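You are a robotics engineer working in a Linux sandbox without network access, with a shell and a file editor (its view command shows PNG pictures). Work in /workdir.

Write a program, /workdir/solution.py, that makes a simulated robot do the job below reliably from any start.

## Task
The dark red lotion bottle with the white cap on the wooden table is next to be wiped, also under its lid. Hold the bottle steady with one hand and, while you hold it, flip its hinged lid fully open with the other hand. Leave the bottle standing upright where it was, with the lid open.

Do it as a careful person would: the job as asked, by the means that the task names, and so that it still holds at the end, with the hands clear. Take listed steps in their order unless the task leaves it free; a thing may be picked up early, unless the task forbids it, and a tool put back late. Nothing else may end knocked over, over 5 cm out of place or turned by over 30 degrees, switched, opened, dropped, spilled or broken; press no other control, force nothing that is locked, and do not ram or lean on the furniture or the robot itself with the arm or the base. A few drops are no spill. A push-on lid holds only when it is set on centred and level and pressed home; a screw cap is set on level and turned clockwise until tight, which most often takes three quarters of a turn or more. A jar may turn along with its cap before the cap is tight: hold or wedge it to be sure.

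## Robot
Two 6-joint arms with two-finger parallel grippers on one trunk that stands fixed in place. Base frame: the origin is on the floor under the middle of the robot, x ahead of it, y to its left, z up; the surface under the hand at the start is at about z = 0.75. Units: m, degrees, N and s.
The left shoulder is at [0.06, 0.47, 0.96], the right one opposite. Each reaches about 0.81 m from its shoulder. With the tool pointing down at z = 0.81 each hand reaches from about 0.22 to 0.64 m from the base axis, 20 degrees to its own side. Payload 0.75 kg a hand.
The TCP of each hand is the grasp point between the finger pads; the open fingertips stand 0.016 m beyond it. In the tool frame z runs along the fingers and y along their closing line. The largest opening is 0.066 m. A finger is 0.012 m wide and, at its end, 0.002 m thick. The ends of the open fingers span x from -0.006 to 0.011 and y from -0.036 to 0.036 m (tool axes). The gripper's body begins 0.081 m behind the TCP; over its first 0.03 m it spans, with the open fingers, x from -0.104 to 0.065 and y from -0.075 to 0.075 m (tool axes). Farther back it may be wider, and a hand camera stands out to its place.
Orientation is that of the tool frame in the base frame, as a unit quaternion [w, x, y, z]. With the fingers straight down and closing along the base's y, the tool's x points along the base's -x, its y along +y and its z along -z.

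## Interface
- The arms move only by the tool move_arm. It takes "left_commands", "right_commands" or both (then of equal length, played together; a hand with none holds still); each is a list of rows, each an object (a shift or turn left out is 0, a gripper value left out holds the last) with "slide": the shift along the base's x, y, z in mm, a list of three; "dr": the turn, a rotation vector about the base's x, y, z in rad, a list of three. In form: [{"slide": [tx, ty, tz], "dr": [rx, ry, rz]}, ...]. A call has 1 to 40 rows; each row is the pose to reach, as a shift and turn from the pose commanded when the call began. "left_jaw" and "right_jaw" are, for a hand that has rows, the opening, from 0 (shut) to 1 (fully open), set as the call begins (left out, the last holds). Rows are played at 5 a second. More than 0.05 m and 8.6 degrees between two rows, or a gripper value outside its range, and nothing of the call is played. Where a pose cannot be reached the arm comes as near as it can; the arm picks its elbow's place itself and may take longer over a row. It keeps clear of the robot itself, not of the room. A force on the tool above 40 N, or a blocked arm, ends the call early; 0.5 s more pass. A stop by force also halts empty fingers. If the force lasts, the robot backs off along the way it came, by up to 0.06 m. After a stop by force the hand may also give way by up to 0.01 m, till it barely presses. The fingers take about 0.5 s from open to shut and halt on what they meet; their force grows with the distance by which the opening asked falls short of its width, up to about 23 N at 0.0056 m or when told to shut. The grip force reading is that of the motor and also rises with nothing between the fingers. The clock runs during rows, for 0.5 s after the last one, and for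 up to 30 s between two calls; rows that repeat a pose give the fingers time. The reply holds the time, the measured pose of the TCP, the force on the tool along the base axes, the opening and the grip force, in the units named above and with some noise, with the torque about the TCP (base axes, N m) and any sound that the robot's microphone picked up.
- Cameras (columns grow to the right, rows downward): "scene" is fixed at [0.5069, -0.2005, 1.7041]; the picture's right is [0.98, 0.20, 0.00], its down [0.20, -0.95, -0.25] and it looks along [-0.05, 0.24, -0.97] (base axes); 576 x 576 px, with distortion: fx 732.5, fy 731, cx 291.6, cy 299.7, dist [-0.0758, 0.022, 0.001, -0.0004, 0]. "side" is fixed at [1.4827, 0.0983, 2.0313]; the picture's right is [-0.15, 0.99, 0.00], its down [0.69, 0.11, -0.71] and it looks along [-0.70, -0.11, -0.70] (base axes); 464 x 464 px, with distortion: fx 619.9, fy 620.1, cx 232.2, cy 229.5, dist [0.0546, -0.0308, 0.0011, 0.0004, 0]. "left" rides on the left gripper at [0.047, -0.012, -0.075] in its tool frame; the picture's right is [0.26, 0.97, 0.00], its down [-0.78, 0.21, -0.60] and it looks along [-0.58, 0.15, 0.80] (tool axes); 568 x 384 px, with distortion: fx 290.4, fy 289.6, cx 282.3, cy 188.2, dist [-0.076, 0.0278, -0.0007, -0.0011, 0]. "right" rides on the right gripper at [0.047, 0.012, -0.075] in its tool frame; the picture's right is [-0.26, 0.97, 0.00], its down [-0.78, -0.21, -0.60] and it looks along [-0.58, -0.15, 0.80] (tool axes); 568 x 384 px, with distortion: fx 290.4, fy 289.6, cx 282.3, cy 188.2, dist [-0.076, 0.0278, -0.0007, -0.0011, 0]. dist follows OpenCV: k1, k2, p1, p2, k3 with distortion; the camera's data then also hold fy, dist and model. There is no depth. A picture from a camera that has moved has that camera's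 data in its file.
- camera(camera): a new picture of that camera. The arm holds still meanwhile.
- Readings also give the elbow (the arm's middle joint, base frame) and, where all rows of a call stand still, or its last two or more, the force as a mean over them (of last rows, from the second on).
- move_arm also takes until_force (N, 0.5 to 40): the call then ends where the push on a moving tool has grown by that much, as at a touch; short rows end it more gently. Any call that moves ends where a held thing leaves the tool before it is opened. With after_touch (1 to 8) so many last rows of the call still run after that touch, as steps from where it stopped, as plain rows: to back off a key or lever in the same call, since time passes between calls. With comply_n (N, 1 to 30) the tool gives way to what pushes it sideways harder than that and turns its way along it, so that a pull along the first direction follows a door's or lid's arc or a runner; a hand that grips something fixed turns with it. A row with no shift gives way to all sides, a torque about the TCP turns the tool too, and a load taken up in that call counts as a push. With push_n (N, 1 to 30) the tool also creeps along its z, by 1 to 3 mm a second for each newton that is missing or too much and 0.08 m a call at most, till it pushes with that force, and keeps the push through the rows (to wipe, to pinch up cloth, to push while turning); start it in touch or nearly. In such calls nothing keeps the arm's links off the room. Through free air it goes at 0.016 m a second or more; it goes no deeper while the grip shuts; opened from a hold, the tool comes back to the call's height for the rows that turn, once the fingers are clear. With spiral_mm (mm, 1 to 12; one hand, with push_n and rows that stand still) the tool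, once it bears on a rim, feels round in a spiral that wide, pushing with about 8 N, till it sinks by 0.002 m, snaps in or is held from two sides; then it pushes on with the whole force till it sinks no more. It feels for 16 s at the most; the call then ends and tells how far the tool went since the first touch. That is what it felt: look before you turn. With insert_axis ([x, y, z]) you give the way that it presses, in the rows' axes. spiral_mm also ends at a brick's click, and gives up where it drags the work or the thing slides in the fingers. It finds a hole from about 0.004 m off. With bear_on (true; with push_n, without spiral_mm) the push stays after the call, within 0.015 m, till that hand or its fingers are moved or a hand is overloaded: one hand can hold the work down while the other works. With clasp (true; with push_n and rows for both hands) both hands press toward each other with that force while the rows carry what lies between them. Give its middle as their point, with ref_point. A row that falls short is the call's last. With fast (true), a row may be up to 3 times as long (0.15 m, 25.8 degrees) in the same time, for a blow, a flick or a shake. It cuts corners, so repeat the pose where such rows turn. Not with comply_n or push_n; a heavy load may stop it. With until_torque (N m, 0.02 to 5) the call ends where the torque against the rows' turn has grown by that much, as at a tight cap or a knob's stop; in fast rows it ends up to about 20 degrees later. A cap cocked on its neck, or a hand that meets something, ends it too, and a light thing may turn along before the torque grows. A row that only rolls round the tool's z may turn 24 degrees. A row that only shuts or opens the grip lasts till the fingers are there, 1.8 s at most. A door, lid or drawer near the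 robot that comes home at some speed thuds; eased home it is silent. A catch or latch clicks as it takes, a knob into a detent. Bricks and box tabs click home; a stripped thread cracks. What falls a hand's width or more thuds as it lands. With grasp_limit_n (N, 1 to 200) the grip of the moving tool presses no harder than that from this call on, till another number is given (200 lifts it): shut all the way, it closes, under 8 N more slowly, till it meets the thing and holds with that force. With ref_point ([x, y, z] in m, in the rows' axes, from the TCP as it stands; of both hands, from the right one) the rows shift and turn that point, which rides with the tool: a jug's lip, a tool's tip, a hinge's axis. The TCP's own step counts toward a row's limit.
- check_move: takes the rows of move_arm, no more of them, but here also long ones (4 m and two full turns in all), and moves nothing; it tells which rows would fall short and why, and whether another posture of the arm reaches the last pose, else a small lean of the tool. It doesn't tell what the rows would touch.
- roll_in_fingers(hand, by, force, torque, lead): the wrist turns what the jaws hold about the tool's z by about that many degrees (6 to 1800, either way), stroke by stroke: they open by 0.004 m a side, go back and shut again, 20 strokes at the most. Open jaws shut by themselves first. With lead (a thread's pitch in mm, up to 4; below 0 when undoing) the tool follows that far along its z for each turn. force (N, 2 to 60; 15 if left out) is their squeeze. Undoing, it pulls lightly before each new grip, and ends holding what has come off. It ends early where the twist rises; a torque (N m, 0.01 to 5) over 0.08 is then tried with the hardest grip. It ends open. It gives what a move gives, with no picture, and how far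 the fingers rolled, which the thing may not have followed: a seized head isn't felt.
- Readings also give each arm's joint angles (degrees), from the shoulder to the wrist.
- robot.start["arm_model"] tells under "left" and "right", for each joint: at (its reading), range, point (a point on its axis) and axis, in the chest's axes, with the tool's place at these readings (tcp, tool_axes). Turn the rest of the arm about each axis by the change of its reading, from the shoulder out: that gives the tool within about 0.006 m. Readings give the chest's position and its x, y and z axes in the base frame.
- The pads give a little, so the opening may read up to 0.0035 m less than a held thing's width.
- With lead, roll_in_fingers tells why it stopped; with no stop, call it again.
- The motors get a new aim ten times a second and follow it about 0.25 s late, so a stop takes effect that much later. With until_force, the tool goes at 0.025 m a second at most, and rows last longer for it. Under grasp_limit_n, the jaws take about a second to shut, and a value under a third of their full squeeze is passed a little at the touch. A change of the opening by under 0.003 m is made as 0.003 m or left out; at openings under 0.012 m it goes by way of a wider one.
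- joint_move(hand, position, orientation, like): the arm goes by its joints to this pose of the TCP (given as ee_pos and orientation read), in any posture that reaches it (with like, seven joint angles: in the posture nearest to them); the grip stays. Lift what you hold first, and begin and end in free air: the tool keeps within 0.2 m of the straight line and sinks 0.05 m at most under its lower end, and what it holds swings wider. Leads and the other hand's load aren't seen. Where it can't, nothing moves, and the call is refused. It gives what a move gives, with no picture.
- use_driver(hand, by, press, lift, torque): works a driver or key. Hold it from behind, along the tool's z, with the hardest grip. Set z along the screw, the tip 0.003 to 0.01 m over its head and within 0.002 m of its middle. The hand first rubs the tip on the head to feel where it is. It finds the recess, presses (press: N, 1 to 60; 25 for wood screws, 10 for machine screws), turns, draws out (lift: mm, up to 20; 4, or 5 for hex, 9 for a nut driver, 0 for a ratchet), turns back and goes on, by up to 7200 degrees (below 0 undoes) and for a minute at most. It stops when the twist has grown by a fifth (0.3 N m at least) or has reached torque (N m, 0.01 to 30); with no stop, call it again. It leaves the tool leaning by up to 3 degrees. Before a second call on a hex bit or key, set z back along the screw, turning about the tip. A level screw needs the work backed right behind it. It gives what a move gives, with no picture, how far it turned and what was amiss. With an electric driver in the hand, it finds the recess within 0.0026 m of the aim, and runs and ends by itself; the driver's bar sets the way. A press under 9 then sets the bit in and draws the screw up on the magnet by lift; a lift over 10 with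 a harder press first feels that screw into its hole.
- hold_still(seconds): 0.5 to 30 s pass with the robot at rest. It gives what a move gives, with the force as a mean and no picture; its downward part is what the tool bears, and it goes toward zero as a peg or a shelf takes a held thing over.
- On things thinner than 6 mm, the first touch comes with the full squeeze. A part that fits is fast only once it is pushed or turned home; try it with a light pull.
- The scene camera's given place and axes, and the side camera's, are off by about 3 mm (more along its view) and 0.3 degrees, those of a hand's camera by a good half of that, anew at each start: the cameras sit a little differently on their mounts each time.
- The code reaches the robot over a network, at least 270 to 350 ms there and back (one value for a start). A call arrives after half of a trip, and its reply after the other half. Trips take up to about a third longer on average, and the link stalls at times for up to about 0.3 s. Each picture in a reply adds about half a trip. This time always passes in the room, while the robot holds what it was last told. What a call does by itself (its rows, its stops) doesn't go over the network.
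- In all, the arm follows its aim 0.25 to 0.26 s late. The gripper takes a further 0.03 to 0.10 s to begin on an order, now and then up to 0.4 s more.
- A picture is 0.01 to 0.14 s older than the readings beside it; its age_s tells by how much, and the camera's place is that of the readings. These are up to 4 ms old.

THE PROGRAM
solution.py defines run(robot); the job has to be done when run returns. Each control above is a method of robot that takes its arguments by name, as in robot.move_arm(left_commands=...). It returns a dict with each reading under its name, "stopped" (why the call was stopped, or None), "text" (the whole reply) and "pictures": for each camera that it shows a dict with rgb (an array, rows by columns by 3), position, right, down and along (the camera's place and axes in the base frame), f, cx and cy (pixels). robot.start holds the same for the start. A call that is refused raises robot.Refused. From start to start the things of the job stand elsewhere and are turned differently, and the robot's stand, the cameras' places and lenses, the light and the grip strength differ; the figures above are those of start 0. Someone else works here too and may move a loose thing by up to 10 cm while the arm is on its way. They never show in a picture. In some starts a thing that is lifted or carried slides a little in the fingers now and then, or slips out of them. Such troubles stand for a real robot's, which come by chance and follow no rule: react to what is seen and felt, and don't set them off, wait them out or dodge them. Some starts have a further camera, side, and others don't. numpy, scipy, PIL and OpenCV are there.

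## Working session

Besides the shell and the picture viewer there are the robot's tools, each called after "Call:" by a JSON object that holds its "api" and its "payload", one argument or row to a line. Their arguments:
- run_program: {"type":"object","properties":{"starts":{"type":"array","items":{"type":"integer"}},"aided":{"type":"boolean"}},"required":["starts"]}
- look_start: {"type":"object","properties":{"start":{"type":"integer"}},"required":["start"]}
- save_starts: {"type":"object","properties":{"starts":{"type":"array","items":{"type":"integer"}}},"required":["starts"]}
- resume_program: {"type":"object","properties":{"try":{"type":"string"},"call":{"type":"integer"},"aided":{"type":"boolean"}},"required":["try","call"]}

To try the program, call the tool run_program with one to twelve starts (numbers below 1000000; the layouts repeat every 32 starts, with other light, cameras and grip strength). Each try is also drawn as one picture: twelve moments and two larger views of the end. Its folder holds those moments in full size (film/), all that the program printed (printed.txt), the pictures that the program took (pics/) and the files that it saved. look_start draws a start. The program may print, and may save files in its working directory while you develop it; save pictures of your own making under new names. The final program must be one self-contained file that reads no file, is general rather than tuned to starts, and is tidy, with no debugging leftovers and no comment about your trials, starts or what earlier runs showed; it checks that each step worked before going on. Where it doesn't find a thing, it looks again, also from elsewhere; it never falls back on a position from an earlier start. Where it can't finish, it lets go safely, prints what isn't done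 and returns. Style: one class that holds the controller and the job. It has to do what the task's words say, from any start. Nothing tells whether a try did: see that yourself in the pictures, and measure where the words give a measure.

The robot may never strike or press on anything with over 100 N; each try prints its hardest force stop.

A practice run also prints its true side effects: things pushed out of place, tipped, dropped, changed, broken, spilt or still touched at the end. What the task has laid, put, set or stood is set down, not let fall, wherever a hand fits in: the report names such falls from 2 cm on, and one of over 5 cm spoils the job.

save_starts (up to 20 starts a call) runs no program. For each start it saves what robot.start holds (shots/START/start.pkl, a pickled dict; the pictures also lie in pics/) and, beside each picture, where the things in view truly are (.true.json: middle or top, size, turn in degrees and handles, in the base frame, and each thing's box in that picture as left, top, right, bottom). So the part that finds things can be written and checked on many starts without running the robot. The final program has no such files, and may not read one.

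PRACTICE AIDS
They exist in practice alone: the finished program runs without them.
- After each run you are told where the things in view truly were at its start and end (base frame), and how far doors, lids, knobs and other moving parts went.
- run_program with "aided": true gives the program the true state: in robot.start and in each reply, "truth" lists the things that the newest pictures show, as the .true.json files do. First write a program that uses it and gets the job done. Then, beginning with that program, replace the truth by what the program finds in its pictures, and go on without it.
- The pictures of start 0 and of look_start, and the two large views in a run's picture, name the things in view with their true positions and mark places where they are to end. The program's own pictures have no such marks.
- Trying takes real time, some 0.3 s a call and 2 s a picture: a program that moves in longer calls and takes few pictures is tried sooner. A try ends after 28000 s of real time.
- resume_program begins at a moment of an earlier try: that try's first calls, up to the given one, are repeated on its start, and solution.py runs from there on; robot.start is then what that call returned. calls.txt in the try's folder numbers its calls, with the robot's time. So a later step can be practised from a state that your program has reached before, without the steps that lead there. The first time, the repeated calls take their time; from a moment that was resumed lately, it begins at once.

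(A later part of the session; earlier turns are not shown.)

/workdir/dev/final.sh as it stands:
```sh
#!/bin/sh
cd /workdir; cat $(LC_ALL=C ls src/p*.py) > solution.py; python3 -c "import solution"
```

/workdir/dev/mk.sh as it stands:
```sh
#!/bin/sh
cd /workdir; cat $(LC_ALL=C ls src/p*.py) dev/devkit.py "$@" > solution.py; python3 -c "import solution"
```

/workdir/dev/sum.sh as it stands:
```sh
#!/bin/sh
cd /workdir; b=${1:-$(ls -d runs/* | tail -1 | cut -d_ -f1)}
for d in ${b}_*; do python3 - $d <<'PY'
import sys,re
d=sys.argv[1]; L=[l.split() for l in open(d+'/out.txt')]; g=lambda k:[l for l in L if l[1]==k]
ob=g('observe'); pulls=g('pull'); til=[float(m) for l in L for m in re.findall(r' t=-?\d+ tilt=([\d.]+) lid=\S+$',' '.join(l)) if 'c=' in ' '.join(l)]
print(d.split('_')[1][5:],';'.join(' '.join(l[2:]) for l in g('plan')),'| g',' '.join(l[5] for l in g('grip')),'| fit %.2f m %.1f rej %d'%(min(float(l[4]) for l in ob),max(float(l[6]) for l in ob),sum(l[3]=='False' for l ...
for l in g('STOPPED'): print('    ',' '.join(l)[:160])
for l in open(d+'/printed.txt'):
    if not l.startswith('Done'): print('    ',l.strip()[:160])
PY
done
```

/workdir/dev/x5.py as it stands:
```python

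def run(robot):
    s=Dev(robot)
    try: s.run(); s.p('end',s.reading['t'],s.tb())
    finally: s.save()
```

View /workdir/runs/020_start143/film.png

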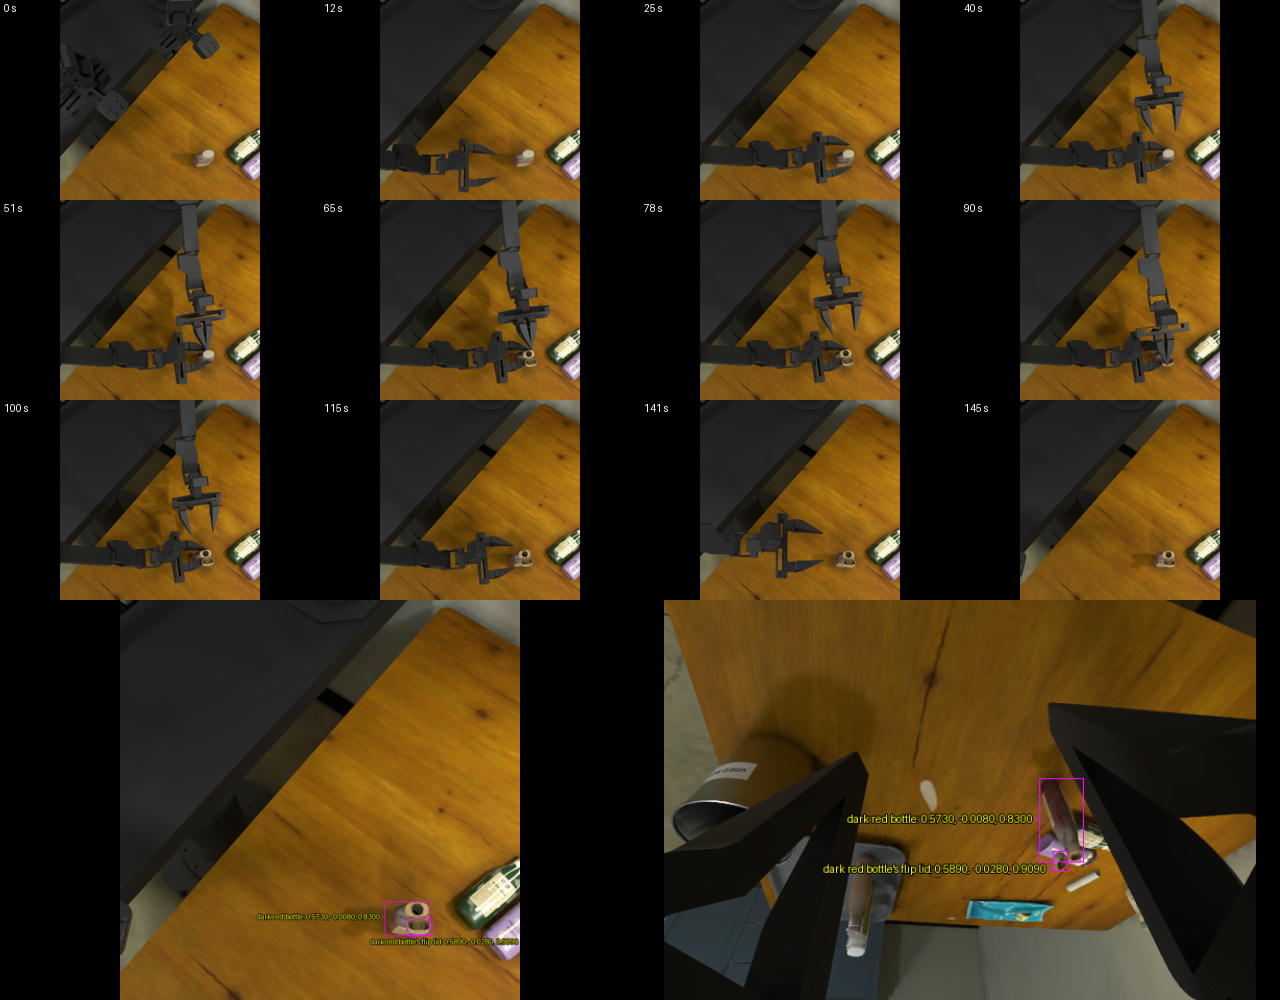

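Call:
{"api": "run_program", "payload": {
  "starts": [150,151,152,153,154,155,156,157,158,159,172,204]
}}

```text
start 150: the program ran to its end; ended at 167 s after 81 calls; force stops 0; side effects: none; picture: runs/027_start150/film.png
truly, at the start (base frame, m): dark red bottle middle [0.518, 0.045, 0.83], turned 45.0 degrees; dark red bottle's flip lid middle [0.518, 0.045, 0.912], turned to -0.0 degrees (shut 0.0, open 150.0); dark green bottle middle [0.623, 0.141, 0.77], turned 166.0 degrees; dark green bottle's flip lid middle [0.644, 0.221, 0.77], turned to -0.0 degrees (shut 0.0, open 150.0)
truly, at the end (base frame, m): dark red bottle middle [0.518, 0.041, 0.83], turned 46.0 degrees; dark red bottle's flip lid middle [0.5, 0.058, 0.909], turned to 150.0 degrees (shut 0.0, open 150.0); small trash bin middle [0.58, -0.5, 0.831], turned -60.0 degrees
truly, parts that move: dark red bottle's flip lid turns from 0 (shut) to 150 (open) degrees: -0 at the start, -0 to 150 on the way, 150 at the end; dark green bottle's flip lid turns from 0 (shut) to 150 (open) degrees: -0 at the start, -0 to -0 on the way, -0 at the end; lilac bottle's flip lid turns from 0 (shut) to 150 (open) degrees: -0 at the start, -0 to -0 on the way, -0 at the end; beige bottle's flip lid turns from 0 (shut) to 150 (open) degrees: -0 at the start, -0 to -0 on the way, -0 at the end
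Done: the bottle stands where it was, with its lid fully open.

start 151: the program ran to its end; ended at 176 s after 81 calls; force stops 0; side effects: none; picture: runs/027_start151/film.png
truly, at the start (base frame, m): dark red bottle middle [0.545, 0.014, 0.83], turned 80.0 degrees; dark red bottle's flip lid middle [0.545, 0.014, 0.912], turned to -0.0 degrees (shut 0.0, open 150.0)
truly, at the end (base frame, m): dark red bottle middle [0.543, 0.017, 0.83], turned 76.0 degrees; dark red bottle's flip lid middle [0.518, 0.023, 0.909], turned to 150.0 degrees (shut 0.0, open 150.0)
truly, parts that move: dark red bottle's flip lid turns from 0 (shut) to 150 (open) degrees: -0 at the start, -0 to 150 on the way, 150 at the end; dark green bottle's flip lid turns from 0 (shut) to 150 (open) degrees: -0 at the start, -0 to -0 on the way, -0 at the end; lilac bottle's flip lid turns from 0 (shut) to 150 (open) degrees: -0 at the start, -0 to -0 on the way, -0 at the end; beige bottle's flip lid turns from 0 (shut) to 150 (open) degrees: -0 at the start, -0 to -0 on the way, -0 at the end
Done: the bottle stands where it was, with its lid fully open.

start 152: the program ran to its end; ended at 123 s after 58 calls; force stops 0; side effects: none; picture: runs/027_start152/film.png
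truly, at the start (base frame, m): dark red bottle middle [0.54, 0.055, 0.83], turned -98.0 degrees; dark red bottle's flip lid middle [0.54, 0.055, 0.912], turned to -0.0 degrees (shut 0.0, open 150.0); dark green bottle middle [0.673, 0.191, 0.77], turned 166.0 degrees; dark green bottle's flip lid middle [0.694, 0.271, 0.77], turned to -0.0 degrees (shut 0.0, open 150.0)
truly, at the end (base frame, m): dark red bottle middle [0.547, 0.051, 0.83], turned -97.0 degrees; dark red bottle's flip lid middle [0.572, 0.048, 0.909], turned to 150.0 degrees (shut 0.0, open 150.0)
truly, parts that move: dark red bottle's flip lid turns from 0 (shut) to 150 (open) degrees: -0 at the start, -0 to 150 on the way, 150 at the end; dark green bottle's flip lid turns from 0 (shut) to 150 (open) degrees: -0 at the start, -0 to -0 on the way, -0 at the end; beige bottle's flip lid turns from 0 (shut) to 150 (open) degrees: -0 at the start, -0 to -0 on the way, -0 at the end; lilac bottle's flip lid turns from 0 (shut) to 150 (open) degrees: -0 at the start, -0 to -0 on the way, -0 at the end
Done: the bottle stands where it was, with its lid fully open.

start 153: the program ran to its end; ended at 168 s after 84 calls; force stops 0; side effects: none; picture: runs/027_start153/film.png
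truly, at the start (base frame, m): dark red bottle middle [0.528, 0.085, 0.83], turned 35.0 degrees; dark red bottle's flip lid middle [0.528, 0.085, 0.912], turned to -0.0 degrees (shut 0.0, open 150.0)
truly, at the end (base frame, m): dark red bottle middle [0.535, 0.077, 0.83], turned 30.0 degrees; dark red bottle's flip lid middle [0.522, 0.099, 0.909], turned to 150.0 degrees (shut 0.0, open 150.0)
truly, parts that move: dark red bottle's flip lid turns from 0 (shut) to 150 (open) degrees: -0 at the start, -0 to 150 on the way, 150 at the end; dark green bottle's flip lid turns from 0 (shut) to 150 (open) degrees: -0 at the start, -0 to -0 on the way, -0 at the end; lilac bottle's flip lid turns from 0 (shut) to 150 (open) degrees: -0 at the start, -0 to -0 on the way, -0 at the end
Done: the bottle stands where it was, with its lid fully open.

start 154: the program ran to its end; ended at 120 s after 57 calls; force stops 0; side effects: none; picture: runs/027_start154/film.png
truly, at the start (base frame, m): dark red bottle middle [0.463, 0.093, 0.83], turned -84.0 degrees; dark red bottle's flip lid middle [0.463, 0.093, 0.912], turned to -0.0 degrees (shut 0.0, open 150.0); dark green bottle middle [0.623, 0.141, 0.77], turned 166.0 degrees
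truly, at the end (base frame, m): dark red bottle middle [0.466, 0.096, 0.83], turned -85.0 degrees; dark red bottle's flip lid middle [0.491, 0.098, 0.909], turned to 150.0 degrees (shut 0.0, open 150.0); small trash bin middle [0.58, -0.5, 0.831], turned -60.0 degrees
truly, parts that move: dark red bottle's flip lid turns from 0 (shut) to 150 (open) degrees: -0 at the start, -0 to 150 on the way, 150 at the end; dark green bottle's flip lid turns from 0 (shut) to 150 (open) degrees: -0 at the start, -0 to -0 on the way, -0 at the end; lilac bottle's flip lid turns from 0 (shut) to 150 (open) degrees: -0 at the start, -0 to -0 on the way, -0 at the end
Done: the bottle stands where it was, with its lid fully open.

start 155: the program ran to its end; ended at 121 s after 58 calls; force stops 0; side effects: none; picture: runs/027_start155/film.png
truly, at the start (base frame, m): dark red bottle middle [0.526, -0.017, 0.83], turned 145.0 degrees; dark red bottle's flip lid middle [0.526, -0.017, 0.912], turned to -0.0 degrees (shut 0.0, open 150.0); dark green bottle middle [0.673, 0.191, 0.77], turned 166.0 degrees
truly, at the end (base frame, m): dark red bottle middle [0.528, -0.017, 0.83], turned 147.0 degrees; dark red bottle's flip lid middle [0.514, -0.038, 0.909], turned to 150.0 degrees (shut 0.0, open 150.0)
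truly, parts that move: dark red bottle's flip lid turns from 0 (shut) to 150 (open) degrees: -0 at the start, -0 to 150 on the way, 150 at the end; dark green bottle's flip lid turns from 0 (shut) to 150 (open) degrees: -0 at the start, -0 to -0 on the way, -0 at the end; lilac bottle's flip lid turns from 0 (shut) to 150 (open) degrees: -0 at the start, -0 to -0 on the way, -0 at the end
Done: the bottle stands where it was, with its lid fully open.

start 156: the program ran to its end; ended at 269 s after 122 calls; force stops 1, the hardest at 40 N; side effects: none; picture: runs/027_start156/film.png
truly, at the start (base frame, m): dark red bottle middle [0.547, 0.101, 0.83], turned 28.0 degrees; dark red bottle's flip lid middle [0.547, 0.101, 0.912], turned to -0.0 degrees (shut 0.0, open 150.0); dark green bottle middle [0.673, 0.191, 0.77], turned 166.0 degrees; dark green bottle's flip lid middle [0.694, 0.271, 0.77], turned to -0.0 degrees (shut 0.0, open 150.0)
truly, at the end (base frame, m): dark red bottle middle [0.543, 0.096, 0.83], turned 30.0 degrees; dark red bottle's flip lid middle [0.53, 0.118, 0.909], turned to 150.0 degrees (shut 0.0, open 150.0)
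truly, parts that move: dark red bottle's flip lid turns from 0 (shut) to 150 (open) degrees: -0 at the start, -0 to 150 on the way, 150 at the end; dark green bottle's flip lid turns from 0 (shut) to 150 (open) degrees: -0 at the start, -0 to -0 on the way, -0 at the end; lilac bottle's flip lid turns from 0 (shut) to 150 (open) degrees: -0 at the start, -0 to -0 on the way, -0 at the end; beige bottle's flip lid turns from 0 (shut) to 150 (open) degrees: -0 at the start, -0 to -0 on the way, -0 at the end
Setback: a move was stopped: stopped in row 4 (right hand): the force on the tool passed its limit at 40 N (the readings are from after the stop); the commanded pose is now the measured one
Done: the bottle stands where it was, with its lid fully open.

start 157: the program ran to its end; ended at 127 s after 60 calls; force stops 0; side effects: none; picture: runs/027_start157/film.png
truly, at the start (base frame, m): dark red bottle middle [0.492, -0.069, 0.83], turned -168.0 degrees; dark red bottle's flip lid middle [0.492, -0.069, 0.912], turned to -0.0 degrees (shut 0.0, open 150.0); dark green bottle middle [0.673, 0.141, 0.77], turned 166.0 degrees
truly, at the end (base frame, m): dark red bottle middle [0.492, -0.068, 0.83], turned -170.0 degrees; dark red bottle's flip lid middle [0.496, -0.093, 0.909], turned to 150.0 degrees (shut 0.0, open 150.0)
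truly, parts that move: dark red bottle's flip lid turns from 0 (shut) to 150 (open) degrees: -0 at the start, -0 to 150 on the way, 150 at the end; dark green bottle's flip lid turns from 0 (shut) to 150 (open) degrees: -0 at the start, -0 to -0 on the way, -0 at the end; lilac bottle's flip lid turns from 0 (shut) to 150 (open) degrees: -0 at the start, -0 to -0 on the way, -0 at the end
Done: the bottle stands where it was, with its lid fully open.

start 158: the program ran to its end; ended at 174 s after 82 calls; force stops 0; side effects: none; picture: runs/027_start158/film.png
truly, at the start (base frame, m): dark red bottle middle [0.615, -0.088, 0.83], turned 97.0 degrees; dark red bottle's flip lid middle [0.615, -0.088, 0.912], turned to -0.0 degrees (shut 0.0, open 150.0)
truly, at the end (base frame, m): dark red bottle middle [0.614, -0.089, 0.83], turned 99.0 degrees; dark red bottle's flip lid middle [0.589, -0.093, 0.909], turned to 150.0 degrees (shut 0.0, open 150.0)
truly, parts that move: dark red bottle's flip lid turns from 0 (shut) to 150 (open) degrees: -0 at the start, -0 to 150 on the way, 150 at the end; dark green bottle's flip lid turns from 0 (shut) to 150 (open) degrees: -0 at the start, -0 to -0 on the way, -0 at the end; lilac bottle's flip lid turns from 0 (shut) to 150 (open) degrees: -0 at the start, -0 to -0 on the way, -0 at the end; beige bottle's flip lid turns from 0 (shut) to 150 (open) degrees: -0 at the start, -0 to -0 on the way, -0 at the end
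Done: the bottle stands where it was, with its lid fully open.

start 159: the program ran to its end; ended at 167 s after 79 calls; force stops 0; side effects: none; picture: runs/027_start159/film.png
truly, at the start (base frame, m): dark red bottle middle [0.61, -0.096, 0.83], turned -177.0 degrees; dark red bottle's flip lid middle [0.61, -0.096, 0.912], turned to -0.0 degrees (shut 0.0, open 150.0)
truly, at the end (base frame, m): dark red bottle middle [0.614, -0.1, 0.83], turned -172.0 degrees; dark red bottle's flip lid middle [0.617, -0.125, 0.909], turned to 150.0 degrees (shut 0.0, open 150.0)
truly, parts that move: dark red bottle's flip lid turns from 0 (shut) to 150 (open) degrees: -0 at the start, -0 to 150 on the way, 150 at the end; dark green bottle's flip lid turns from 0 (shut) to 150 (open) degrees: -0 at the start, -0 to -0 on the way, -0 at the end; lilac bottle's flip lid turns from 0 (shut) to 150 (open) degrees: -0 at the start, -0 to -0 on the way, -0 at the end; beige bottle's flip lid turns from 0 (shut) to 150 (open) degrees: -0 at the start, -0 to -0 on the way, -0 at the end
Done: the bottle stands where it was, with its lid fully open.

start 172: the program ran to its end; ended at 127 s after 60 calls; force stops 0; side effects: none; picture: runs/027_start172/film.png
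truly, at the start (base frame, m): dark red bottle middle [0.542, 0.086, 0.83], turned -109.0 degrees; dark red bottle's flip lid middle [0.542, 0.086, 0.912], turned to -0.0 degrees (shut 0.0, open 150.0); dark green bottle middle [0.673, 0.191, 0.77], turned 166.0 degrees; dark green bottle's flip lid middle [0.694, 0.271, 0.77], turned to -0.0 degrees (shut 0.0, open 150.0)
truly, at the end (base frame, m): dark red bottle middle [0.548, 0.083, 0.83], turned -109.0 degrees; dark red bottle's flip lid middle [0.572, 0.075, 0.909], turned to 150.0 degrees (shut 0.0, open 150.0)
truly, parts that move: dark red bottle's flip lid turns from 0 (shut) to 150 (open) degrees: -0 at the start, -0 to 150 on the way, 150 at the end; dark green bottle's flip lid turns from 0 (shut) to 150 (open) degrees: -0 at the start, -0 to -0 on the way, -0 at the end; lilac bottle's flip lid turns from 0 (shut) to 150 (open) degrees: -0 at the start, -0 to -0 on the way, -0 at the end
Done: the bottle stands where it was, with its lid fully open.

start 204: the program ran to its end; ended at 145 s after 70 calls; force stops 0; side effects: none; picture: runs/027_start204/film.png
truly, at the start (base frame, m): dark red bottle middle [0.542, 0.086, 0.83], turned -109.0 degrees; dark red bottle's flip lid middle [0.542, 0.086, 0.912], turned to -0.0 degrees (shut 0.0, open 150.0)
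truly, at the end (base frame, m): dark red bottle middle [0.542, 0.087, 0.83], turned -112.0 degrees; dark red bottle's flip lid middle [0.566, 0.078, 0.909], turned to 150.0 degrees (shut 0.0, open 150.0)
truly, parts that move: dark red bottle's flip lid turns from 0 (shut) to 150 (open) degrees: -0 at the start, -0 to 150 on the way, 150 at the end; dark green bottle's flip lid turns from 0 (shut) to 150 (open) degrees: -0 at the start, -0 to -0 on the way, -0 at the end; lilac bottle's flip lid turns from 0 (shut) to 150 (open) degrees: -0 at the start, -0 to -0 on the way, -0 at the end
Done: the bottle stands where it was, with its lid fully open.
```

```bash
cd /workdir; md5sum solution.py; cat runs/027_start156/calls.txt | awk '{printf "%s:%s:%s ", $1,$2,$4}'; echo; ls runs/027_start156/pics | grep png | tr '\n' ' '
```

```text
aa5b34ee0384fdd836688b9bf717be0a  solution.py
1:1.5:joint_move 2:3.6:joint_move 3:4.0:camera 4:9.0:joint_move 5:12.3:move_arm 6:12.9:camera 7:15.2:camera 8:18.4:move_arm 9:18.8:camera 10:21.0:camera 11:23.6:move_arm 12:23.9:camera 13:27.0:move_arm 14:28.7:move_arm 15:30.4:move_arm 16:32.2:move_arm 17:34.6:move_arm 18:36.6:move_arm 19:37.0:camera 20:41.7:move_arm 21:43.4:move_arm 22:43.8:camera 23:46.1:move_arm 24:48.4:move_arm 25:51.1:move_arm 26:51.4:camera 27:54.5:move_arm 28:56.2:move_arm 29:58.5:move_arm 30:60.4:move_arm 31:60.8:camera 32:65.0:joint_move 33:68.0:move_arm 34:68.4:camera 35:71.4:move_arm 36:71.8:camera 37:74.7:move_arm 38:77.5:move_arm 39:79.2:move_arm 40:81.0:move_arm 41:82.7:move_arm 42:85.6:move_arm 43:87.3:move_arm 44:89.1:move_arm 45:90.8:move_arm 46:92.5:move_arm 47:94.2:move_arm 48:95.9:move_arm 49:97.6:move_arm 50:99.3:move_arm 51:101.0:move_arm 52:102.6:move_arm 53:106.7:move_arm 54:110.5:joint_move 55:113.0:move_arm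 56:114.8:move_arm 57:117.2:move_arm 58:119.9:move_arm 59:124.1:move_arm 60:127.2:joint_move 61:127.6:camera 62:133.2:joint_move 63:136.5:move_arm 64:136.9:camera 65:139.1:camera 66:142.2:move_arm 67:142.6:camera 68:144.8:camera 69:147.4:move_arm 70:147.7:camera 71:150.9:move_arm 72:152.6:move_arm 73:154.9:move_arm 74:156.8:move_arm 75:157.1:camera 76:162.1:move_arm 77:163.8:move_arm 78:164.1:camera 79:165.8:joint_move 80:167.4:move_arm 81:169.7:move_arm 82:172.4:move_arm 83:176.9:move_arm 84:181.4:joint_move 85:181.9:camera 86:187.7:joint_move 87:190.8:move_arm 88:191.1:camera 89:193.2:camera 90:195.9:move_arm 91:196.3:camera 92:198.2:camera 93:200.8:move_arm 94:201.1:camera 95:204.3:move_arm 96:206.9:move_arm 97:208.7:move_arm 98:209.1:camera 99:213.1:joint_move 100:216.2:move_arm 101:216.6:camera 102:219.6:move_arm 103:220.0:camera 104:222.9:move_arm 105:225.4:move_arm 106:229.7:move_arm 107:232.9:move_arm 108:235.6:move_arm 109:237.9:move_arm 110:240.3:move_arm 111:242.8:move_arm 112:243.2:camera 113:244.5:camera 114:248.4:move_arm 115:252.0:joint_move 116:253.1:joint_move 117:255.0:move_arm 118:257.3:move_arm 119:260.0:move_arm 120:264.5:move_arm 121:268.1:joint_move 122:268.4:camera 
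000_left.png 000_right.png 000_scene.png 000_side.png 003_scene.png 007_scene.png 008_left.png 011_scene.png 012_left.png 014_left.png 024_left.png 028_left.png 033_left.png 040_left.png 044_right.png 046_right.png 080_scene.png 084_scene.png 085_left.png 087_scene.png 088_left.png 090_left.png 096_left.png 100_left.png 108_scene.png 111_scene.png 112_left.png 114_scene.png 115_left.png 117_left.png 122_left.png 125_right.png 128_right.png 138_scene.png 139_left.png 149_scene.png 
```

View /workdir/runs/027_start156/film.png

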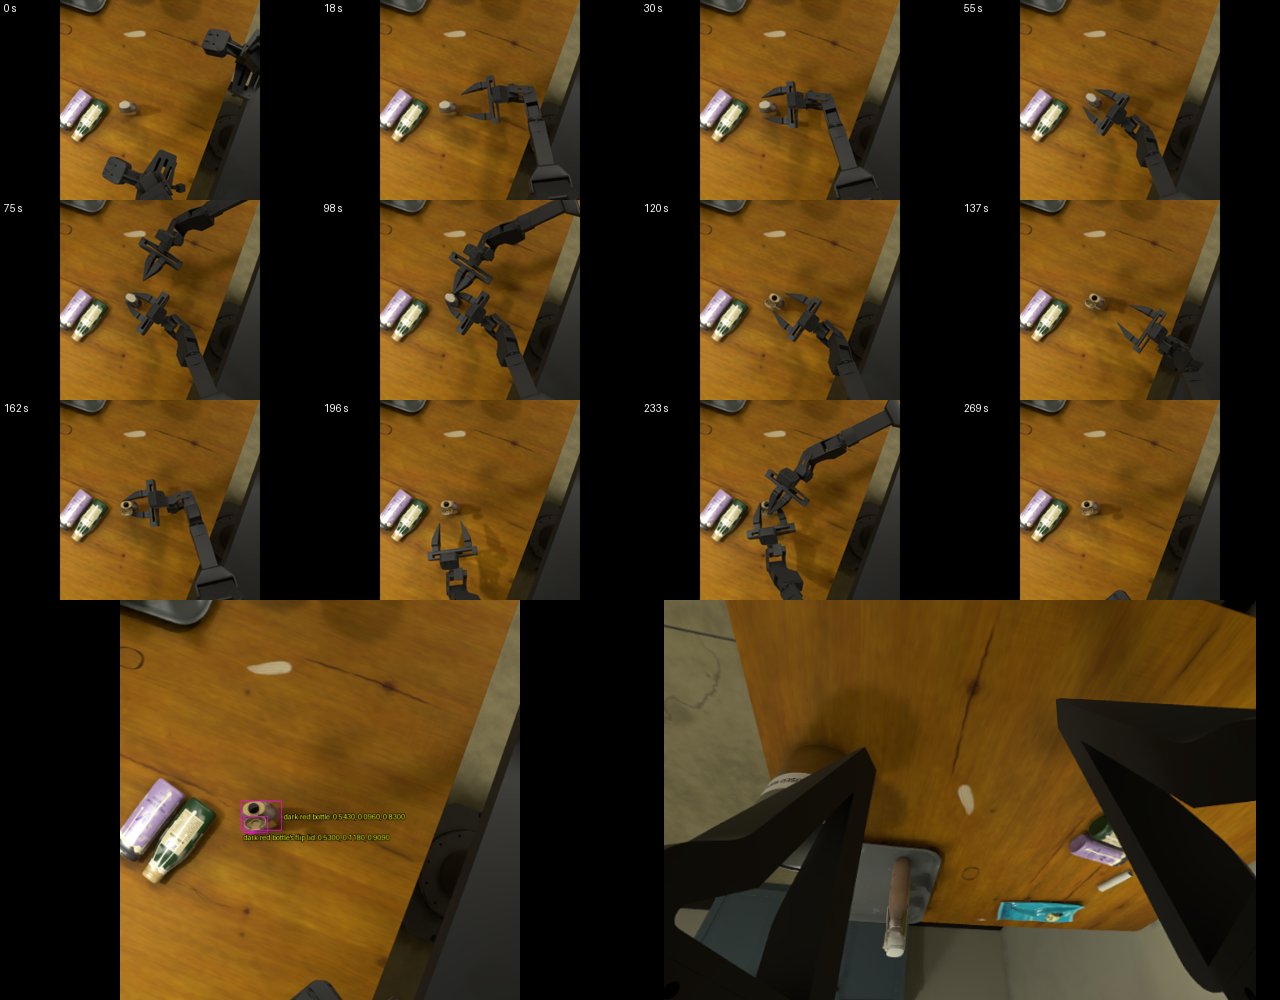

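```bash
cd /workdir; cp solution.py v/final_b.py; sh dev/mk.sh dev/x5.py
```

```text
(no output)
```

Call:
{"api": "run_program", "payload": {
  "starts": [156],
  "aided": true
}}

```text
start 156: the program ran to its end; ended at 177 s after 85 calls; force stops 0; side effects: none; picture: runs/028_start156/film.png
truly, at the start (base frame, m): dark red bottle middle [0.547, 0.101, 0.83], turned 28.0 degrees; dark red bottle's flip lid middle [0.547, 0.101, 0.912], turned to -0.0 degrees (shut 0.0, open 150.0); dark green bottle middle [0.673, 0.191, 0.77], turned 166.0 degrees; dark green bottle's flip lid middle [0.694, 0.271, 0.77], turned to -0.0 degrees (shut 0.0, open 150.0)
truly, at the end (base frame, m): dark red bottle middle [0.551, 0.097, 0.83], turned 28.0 degrees; dark red bottle's flip lid middle [0.54, 0.119, 0.909], turned to 150.0 degrees (shut 0.0, open 150.0)
truly, parts that move: dark red bottle's flip lid turns from 0 (shut) to 150 (open) degrees: -0 at the start, -0 to 150 on the way, 150 at the end; dark green bottle's flip lid turns from 0 (shut) to 150 (open) degrees: -0 at the start, -0 to -0 on the way, -0 at the end; lilac bottle's flip lid turns from 0 (shut) to 150 (open) degrees: -0 at the start, -0 to -0 on the way, -0 at the end; beige bottle's flip lid turns from 0 (shut) to 150 (open) degrees: -0 at the start, -0 to -0 on the way, -0 at the end
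Done: the bottle stands where it was, with its lid fully open.
```

```bash
cd /workdir; sh dev/final.sh; sh dev/sum.sh; d=$(ls -d runs/* | tail -1); sed -n '/ plan /,/check_lid/p' $d/out.txt | cut -c1-215 | head -40; echo; for f in runs/01[5-8]*/out.txt runs/021*/out.txt; do grep " pull " $f | tail -2 | head -1 | sed "s|^|$(echo $f | cut -d/ -f2) |" | cut -c1-135; done
```

```text
156 left 90 0 ('left', 90) | g 23.4 22.7 23.2 | fit 0.66 m 2.0 rej 0 | tab 1.21 | pull 30 | lid 138 150 | tilt 4.0 | moved 2 righted 1 locates 2 | t 176.3
28 plan left 90 0 ('left', 90)
30  move r 1 t 61.8 err [ 0.5  2.0  1.5] F [1.2, -0.7, 0.2] w 0.0659 0.1
31 observe r True 0.76 m 1.8 gap [  0.8   7.5 -18.4] [-3.7 -3.7  1.1] off [-0.2 -0.0  0.1  2.7 -2.0  2.4] [-3.4 -6.9  3.0] | c=[0.538, 0.071, 0.83] t=-100 tilt=0 lid=-0.0
32  move r 1 t 65.2 err [-0.1 -1.5  2.1] F [-7.2, -5.3, 1.4] w 0.0659 0.1
33 observe r True 0.66 m 1.0 gap [-0.6  1.6  0.2] [-0.5  0.0 -0.2] off [-0.3  0.1  0.2  2.9 -2.6  2.2] [-2.5 -7.7  1.4] | c=[0.538, 0.071, 0.83] t=-100 tilt=0 lid=-0.0
33 tab 1.21
35  move r 1 t 71.3 err [-0.9  1.2 -1.0] F [4.9, 3.3, -1.2] w 0.0 16.5
36  move r 1 t 73.0 err [-0.1  0.7 -0.9] F [8.5, 6.9, -5.8] w 0.0 16.3
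37  move r 2 t 75.9 err [ 1.8  0.6 -4.7] F [2.0, 0.1, -5.0] w 0.0 16.6
38 pull 6 tip [ 9.1  1.0 -1.6] [7.71, 5.48, -4.87] lead 30 holder [  0.1   0.4 -33.5] [-1.01, 2.31, 4.46] 0.0312 c=[0.538, 0.072, 0.83] t=-100 tilt=0 lid=-0.0
39 pull 9 tip [ 8.8  1.3 -0.4] [9.63, 7.41, -7.35] lead 38 holder [  0.1   0.4 -33.5] [1.46, -1.15, 5.58] 0.0312 c=[0.538, 0.072, 0.83] t=-100 tilt=0 lid=0.1
40 pull 12 tip [ 9.0  1.2 -0.3] [9.94, 8.16, -10.13] lead 48 holder [  0.5   0.3 -33.4] [2.44, -4.14, 9.06] 0.0312 c=[0.538, 0.071, 0.83] t=-100 tilt=0 lid=0.2
41 pull 15 tip [ 9.1  1.4 -0.4] [8.97, 7.73, -13.46] lead 56 holder [  0.5   0.3 -33.4] [2.42, -4.17, 11.02] 0.0312 c=[0.538, 0.071, 0.83] t=-100 tilt=0 lid=0.3
42 pull 18 tip [ 9.2  2.0  0.5] [3.62, 3.66, -14.39] lead 64 holder [  0.9   0.3 -33.0] [3.32, -3.89, 13.91] 0.0312 c=[0.536, 0.07, 0.831] t=-100 tilt=2 lid=0.4
43 pull 21 tip [ 8.9  1.8  0.5] [-2.22, -0.81, -15.8] lead 73 holder [  0.8   0.2 -33.0] [-1.43, 1.74, 17.63] 0.0312 c=[0.536, 0.071, 0.831] t=-100 tilt=2 lid=0.5
44 pull 24 tip [ 8.9  1.9  0.5] [0.42, 0.65, -19.65] lead 82 holder [  0.8   0.4 -33.2] [1.46, -3.67, 19.56] 0.0312 c=[0.536, 0.071, 0.831] t=-101 tilt=2 lid=0.5
45 pull 27 tip [ 8.6  1.7  1.1] [3.46, 4.21, -21.88] lead 90 holder [  1.9  -0.3 -33.8] [-2.7, 3.05, 23.41] 0.0316 c=[0.534, 0.07, 0.831] t=-101 tilt=4 lid=0.9
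46 pull 30 tip [  6.5   5.3  58.7] [5.39, 5.43, -14.9] lead 43 holder [  4.3  -2.2 -36.8] [-1.05, -0.68, 24.99] 0.032 c=[0.53, 0.068, 0.831] t=-102 tilt=3 lid=137.1
48  move r 1 t 95.7 err [-0.3 -1.0 -0.5] F [1.7, 2.2, -3.9] w 0.0 16.1
49  move r 1 t 98.5 err [ 0.4 -1.4  1.7] F [-8.2, -5.7, 1.9] w 0.0 16.7
51 check_lid 138 c=[0.53, 0.067, 0.831] t=-102 tilt=3 lid=137.1

015_start51 40 pull 21 tip [ 8.3 -2.7  1.1] [9.59, 4.91, -18.1] lead 61 holder [  1.8  -2.0 -32.5] [1.38, -1.7, 16.45] 0.0474 c=[0.534,
015_start52 30 pull 21 tip [ 9.2 -1.4  1.3] [7.43, 3.97, -17.88] lead 59 holder [  0.9  -0.5 -32.4] [8.53, -6.25, 16.22] 0.0469 c=[0.52
015_start53 35 pull 27 tip [11.3 -2.5  1.7] [7.42, 4.21, -23.08] lead 88 holder [  3.9  -3.1 -33.2] [-5.08, 3.58, 23.13] 0.0325 c=[0.50
015_start54 41 pull 21 tip [ 5.7 -3.3  1.2] [-11.69, -6.31, -14.82] lead 65 holder [ -1.7  -1.9 -33.6] [4.96, -2.91, 15.76] 0.0486 c=[0
015_start56 30 pull 21 tip [11.0 -0.7 -0.7] [-2.8, -3.02, -15.74] lead 71 holder [ -1.4  -0.4 -33.9] [3.39, -2.07, 18.21] 0.033 c=[0.54
015_start57 75 pull 21 tip [ 7.6  2.9  1.7] [3.45, 1.58, -17.75] lead 71 holder [  0.1  -0.1 -33.3] [0.16, -0.25, 17.49] 0.0316 c=[0.51
015_start58 27 pull 15 tip [ 10.5   0.6   0.8] [3.24, 9.5, -12.08] lead 52 holder [ -2.1   3.8 -34.0] [-2.96, 1.5, 11.49] 0.0317 c=[0.4
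015_start59 28 pull 18 tip [10.8 -0.5  0.7] [-13.81, 7.55, -11.06] lead 56 holder [ -1.0   0.2 -32.8] [-0.29, 1.21, 13.66] 0.0485 c=[0.
015_start60 42 pull 24 tip [ 8.0  2.7  1.8] [5.08, 6.46, -19.95] lead 83 holder [  1.1  -0.1 -32.8] [0.77, -1.78, 18.9] 0.0319 c=[0.532
015_start61 36 pull 27 tip [ 10.0   0.6   2.3] [3.74, -3.33, -22.09] lead 81 holder [  3.1   1.2 -35.7] [0.48, 2.14, 21.17] 0.0313 c=[0
015_start63 41 pull 15 tip [ 9.3 -0.6  1.2] [4.65, -2.74, -11.83] lead 56 holder [ -2.4   1.1 -33.4] [-1.33, -1.65, 11.52] 0.0316 c=[0.
015_start64 42 pull 24 tip [ 10.1   2.4   1.5] [0.54, -0.01, -19.68] lead 76 holder [  1.7   2.3 -32.1] [-6.03, -2.51, 22.28] 0.049 c=[
016_start47 32 pull 24 tip [ 8.9 -4.8  1.7] [2.37, -5.35, -19.66] lead 77 holder [  0.3   0.3 -33.3] [0.03, -2.61, 19.77] 0.0329 c=[0.5
016_start53 30 pull 24 tip [ 8.4  0.6  0.5] [7.45, 5.36, -20.11] lead 78 holder [ -0.3  -0.7 -33.9] [2.74, -4.27, 19.52] 0.0316 c=[0.50
016_start57 39 pull 18 tip [ 8.4  0.1 -0.0] [-3.91, -2.54, -12.56] lead 61 holder [  0.1  -0.3 -32.6] [-2.85, 1.21, 16.37] 0.0473 c=[0.
016_start61 33 pull 24 tip [ 8.9 -1.1  1.2] [2.3, -0.98, -18.78] lead 74 holder [  0.6  -2.7 -34.6] [1.28, 1.67, 19.01] 0.0319 c=[0.492
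017_start65 29 pull 18 tip [ 9.6 -1.0  0.6] [-3.06, -2.72, -14.61] lead 61 holder [  0.1  -0.7 -31.1] [-7.98, 3.77, 16.0] 0.0471 c=[0.4
017_start66 36 pull 18 tip [ 8.8  0.1  2.4] [11.74, -4.47, -15.42] lead 45 holder [ -0.1   0.8 -33.0] [5.13, 9.27, 13.51] 0.0474 c=[0.4
017_start67 36 pull 21 tip [ 7.3 -1.7  0.9] [-1.51, -0.45, -17.18] lead 53 holder [  1.0  -2.5 -30.6] [0.54, 0.6, 17.54] 0.0454 c=[0.47
017_start68 89 pull 27 tip [ 6.6  0.3  2.4] [-2.24, -1.11, -21.51] lead 73 holder [ -0.3   2.5 -33.2] [3.11, -4.65, 22.2] 0.0321 c=[0.5
017_start69 73 pull 21 tip [ 8.4 -1.3  0.1] [-0.31, 0.06, -16.11] lead 62 holder [ -0.9  -0.7 -31.7] [1.1, -2.32, 16.62] 0.0327 c=[0.50
017_start70 38 pull 24 tip [ 7.1  6.0  2.2] [5.62, 4.24, -19.86] lead 74 holder [ -0.3   1.7 -34.1] [-2.02, 1.39, 20.06] 0.0336 c=[0.46
017_start72 87 pull 15 tip [10.2 -1.3  0.2] [7.2, -2.59, -12.88] lead 42 holder [  1.9   0.1 -36.3] [-1.99, -0.7, 12.53] 0.0325 c=[0.51
017_start73 46 pull 21 tip [ 8.5  1.7  0.8] [1.73, -3.22, -15.87] lead 67 holder [ -2.8   0.6 -32.2] [-1.0, -0.6, 17.98] 0.0328 c=[0.55
017_start75 84 pull 18 tip [ 9.7  0.6  1.6] [4.0, -1.54, -14.12] lead 49 holder [  2.2   0.7 -33.7] [-2.66, -4.27, 16.88] 0.0328 c=[0.4
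017_start77 29 pull 15 tip [ 8.4  1.4  0.7] [5.09, 4.37, -10.21] lead 42 holder [ -1.8   0.4 -35.0] [1.41, -0.98, 11.82] 0.0323 c=[0.51
017_start82 31 pull 27 tip [ 8.1  1.6  3.3] [18.05, -10.6, -25.71] lead 75 holder [  0.2  -0.0 -30.0] [0.16, 1.46, 23.35] 0.046 c=[0.50
017_start96 48 pull 15 tip [ 6.6 -1.7  6.6] [-3.6, 3.61, -9.26] lead 54 holder [ -2.7  -1.0 -32.9] [0.56, -0.36, 11.37] 0.0318 c=[0.564
018_start71 55 pull 33 tip [ 9.2  1.7  1.4] [-6.91, 3.67, -25.78] lead 100 holder [ -0.1   0.7 -34.8] [-0.84, -1.9, 29.96] 0.0326 c=[0.
018_start72 41 pull 18 tip [10.6 -0.5  1.0] [-0.3, 0.15, -13.64] lead 58 holder [ -0.2   0.2 -31.3] [-7.5, -5.61, 16.66] 0.0473 c=[0.57
018_start82 31 pull 21 tip [ 9.7 -0.7  2.6] [-5.08, 1.33, -16.05] lead 63 holder [ -0.1  -0.2 -30.6] [2.76, 3.97, 16.94] 0.046 c=[0.506
018_start88 33 pull 18 tip [ 7.4  2.2  9.9] [-1.34, 0.48, -10.1] lead 41 holder [ -2.4   1.8 -35.5] [-5.29, -5.83, 16.23] 0.0337 c=[0.5
018_start89 41 pull 15 tip [10.0 -0.5 -0.1] [11.23, 7.97, -13.36] lead 58 holder [ -2.1  -0.9 -32.8] [2.21, 0.25, 12.83] 0.0479 c=[0.52
018_start96 49 pull 15 tip [ 9.4 -3.8  6.6] [4.14, -1.62, -10.26] lead 47 holder [ -0.2  -2.0 -34.7] [4.0, 2.73, 11.46] 0.0325 c=[0.541
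021_start140 32 pull 24 tip [ 7.6 -3.3  3.2] [3.94, -4.79, -20.48] lead 62 holder [ -2.5   0.2 -35.6] [2.32, 4.66, 18.86] 0.0342 c=[0.5
021_start141 32 pull 24 tip [ 8.7 -0.9  1.3] [-0.76, 0.4, -18.35] lead 65 holder [  0.5  -0.9 -35.7] [6.43, -10.92, 18.09] 0.0313 c=[0.
021_start143 33 pull 24 tip [ 7.7  0.0 -0.9] [3.3, -2.78, -18.69] lead 76 holder [ -2.4   0.3 -35.2] [-3.59, -4.39, 21.21] 0.0329 c=[0.
```

```bash
cd /workdir; cat > solution.py <<'E'
def run(robot):
    r=robot.start
    print({k:v for k,v in r.items() if any(w in k for w in ('force','ee_pos','width','joint','sound','stopped'))})
E
```

```text
(no output)
```

Call:
{"api": "resume_program", "payload": {
  "try": "027_start156",
  "call": 51
}}

```text
start 156: the program ran to its end; ended at 101 s after 0 calls; force stops 0; side effects: red bottle is still touched; red bottle/flip is still touched; picture: runs/029_start156/film.png
truly, at the start (base frame, m): dark red bottle middle [0.547, 0.101, 0.83], turned 28.0 degrees; dark red bottle's flip lid middle [0.547, 0.101, 0.912], turned to -0.0 degrees (shut 0.0, open 150.0); dark green bottle middle [0.673, 0.191, 0.77], turned 166.0 degrees; dark green bottle's flip lid middle [0.694, 0.271, 0.77], turned to -0.0 degrees (shut 0.0, open 150.0)
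truly, at the end (base frame, m): dark red bottle middle [0.532, 0.071, 0.832], turned -11.0 degrees; dark red bottle's flip lid middle [0.539, 0.076, 0.914], turned to 0.7 degrees (shut 0.0, open 150.0); dark green bottle middle [0.673, 0.191, 0.77], turned 166.0 degrees; lilac bottle middle [0.741, 0.175, 0.767], turned -14.0 degrees; dark green bottle's flip lid middle [0.694, 0.271, 0.77], turned to -0.0 degrees (shut 0.0, open 150.0); lilac bottle's flip lid middle [0.76, 0.248, 0.767], turned to -0.0 degrees (shut 0.0, open 150.0); used wet wipe middle [0.885, 0.317, 0.759], its own corners [[0.836, 0.335, 0.765], [0.854, 0.325, 0.765], [0.86, 0.335, 0.751], [0.837, 0.346, 0.753]], 11% lying open
truly, parts that move: dark red bottle's flip lid turns from 0 (shut) to 150 (open) degrees: -0 at the start, -0 to 0.7 on the way, 0.7 at the end; dark green bottle's flip lid turns from 0 (shut) to 150 (open) degrees: -0 at the start, -0 to -0 on the way, -0 at the end; lilac bottle's flip lid turns from 0 (shut) to 150 (open) degrees: -0 at the start, -0 to -0 on the way, -0 at the end; beige bottle's flip lid turns from 0 (shut) to 150 (open) degrees: -0 at the start, -0 to -0 on the way, -0 at the end
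{'stopped': None, 'left_ee_pos': [0.5437, 0.08, 0.8719], 'left_ft_force': [1.0, 1.0, 25.8], 'left_mean force': [1.41, 0.54, 25.49], 'left_width': 0.0324, 'left_grasp_force': 22.8, 'left_joint angles': [50.3, 44.6, 0.0, 92.6, -124.4, 48.4, 146.5], 'right_ee_pos': [0.5314, 0.0585, 0.8971], 'right_ft_force': [-1.9, 1.1, -22.1], 'right_mean force': [-1.6, 0.14, -23.09], 'right_width': 0.0, 'right_grasp_force': 17.8, 'right_joint angles': [37.8, 58.2, 0.0, 62.3, -64.7, -45.6, 50.3], "left joints allow a turn about the tool's z of": [320.0, -30.0], "right joints allow a turn about the tool's z of": [120.0, -220.0]}
```

Call:
{"api": "resume_program", "payload": {
  "try": "027_start156",
  "call": 52
}}

```text
start 156: the program ran to its end; ended at 103 s after 0 calls; force stops 1, the hardest at 40 N; side effects: red bottle is still touched; picture: runs/030_start156/film.png
truly, at the start (base frame, m): dark red bottle middle [0.547, 0.101, 0.83], turned 28.0 degrees; dark red bottle's flip lid middle [0.547, 0.101, 0.912], turned to -0.0 degrees (shut 0.0, open 150.0); dark green bottle middle [0.673, 0.191, 0.77], turned 166.0 degrees; dark green bottle's flip lid middle [0.694, 0.271, 0.77], turned to -0.0 degrees (shut 0.0, open 150.0)
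truly, at the end (base frame, m): dark red bottle middle [0.529, 0.069, 0.832], turned -11.0 degrees; dark red bottle's flip lid middle [0.537, 0.095, 0.912], turned to 141.5 degrees (shut 0.0, open 150.0); dark green bottle middle [0.673, 0.191, 0.77], turned 166.0 degrees; lilac bottle middle [0.741, 0.175, 0.767], turned -14.0 degrees; dark green bottle's flip lid middle [0.694, 0.271, 0.77], turned to -0.0 degrees (shut 0.0, open 150.0); lilac bottle's flip lid middle [0.76, 0.248, 0.767], turned to -0.0 degrees (shut 0.0, open 150.0); used wet wipe middle [0.885, 0.317, 0.759], its own corners [[0.836, 0.335, 0.765], [0.854, 0.325, 0.765], [0.86, 0.335, 0.751], [0.837, 0.346, 0.753]], 11% lying open
truly, parts that move: dark red bottle's flip lid turns from 0 (shut) to 150 (open) degrees: -0 at the start, -0 to 141.5 on the way, 141.5 at the end; dark green bottle's flip lid turns from 0 (shut) to 150 (open) degrees: -0 at the start, -0 to -0 on the way, -0 at the end; lilac bottle's flip lid turns from 0 (shut) to 150 (open) degrees: -0 at the start, -0 to -0 on the way, -0 at the end
{'stopped': 'stopped in row 4 (right hand): the force on the tool passed its limit at 40 N (the readings are from after the stop); the commanded pose is now the measured one', 'left_ee_pos': [0.5401, 0.0762, 0.8698], 'left_ft_force': [2.5, -3.9, 0.0], 'left_mean force': [-1.2, 2.16, 27.77], 'left_width': 0.0328, 'left_grasp_force': 22.8, 'left_joint angles': [50.8, 44.6, 0.0, 92.6, -124.0, 47.9, 146.2], 'right_ee_pos': [0.5359, 0.0592, 0.9174], 'right_ft_force': [1.5, 1.3, 3.0], 'right_mean force': [13.53, 11.61, -22.49], 'right_width': 0.0, 'right_grasp_force': 0.0, 'right_joint angles': [37.6, 57.9, 0.0, 61.4, -61.4, -47.3, 50.3], "left joints allow a turn about the tool's z of":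 [320.0, -30.0], "right joints allow a turn about the tool's z of": [120.0, -220.0], 'stopped in row 4 (right hand)': 'the force on the tool passed its limit at 40 N (the readings are from after the stop); the commanded pose is now the measured one'}
```

```bash
cd /workdir; sh dev/final.sh; md5sum solution.py
```

```text
aa5b34ee0384fdd836688b9bf717be0a  solution.py
```

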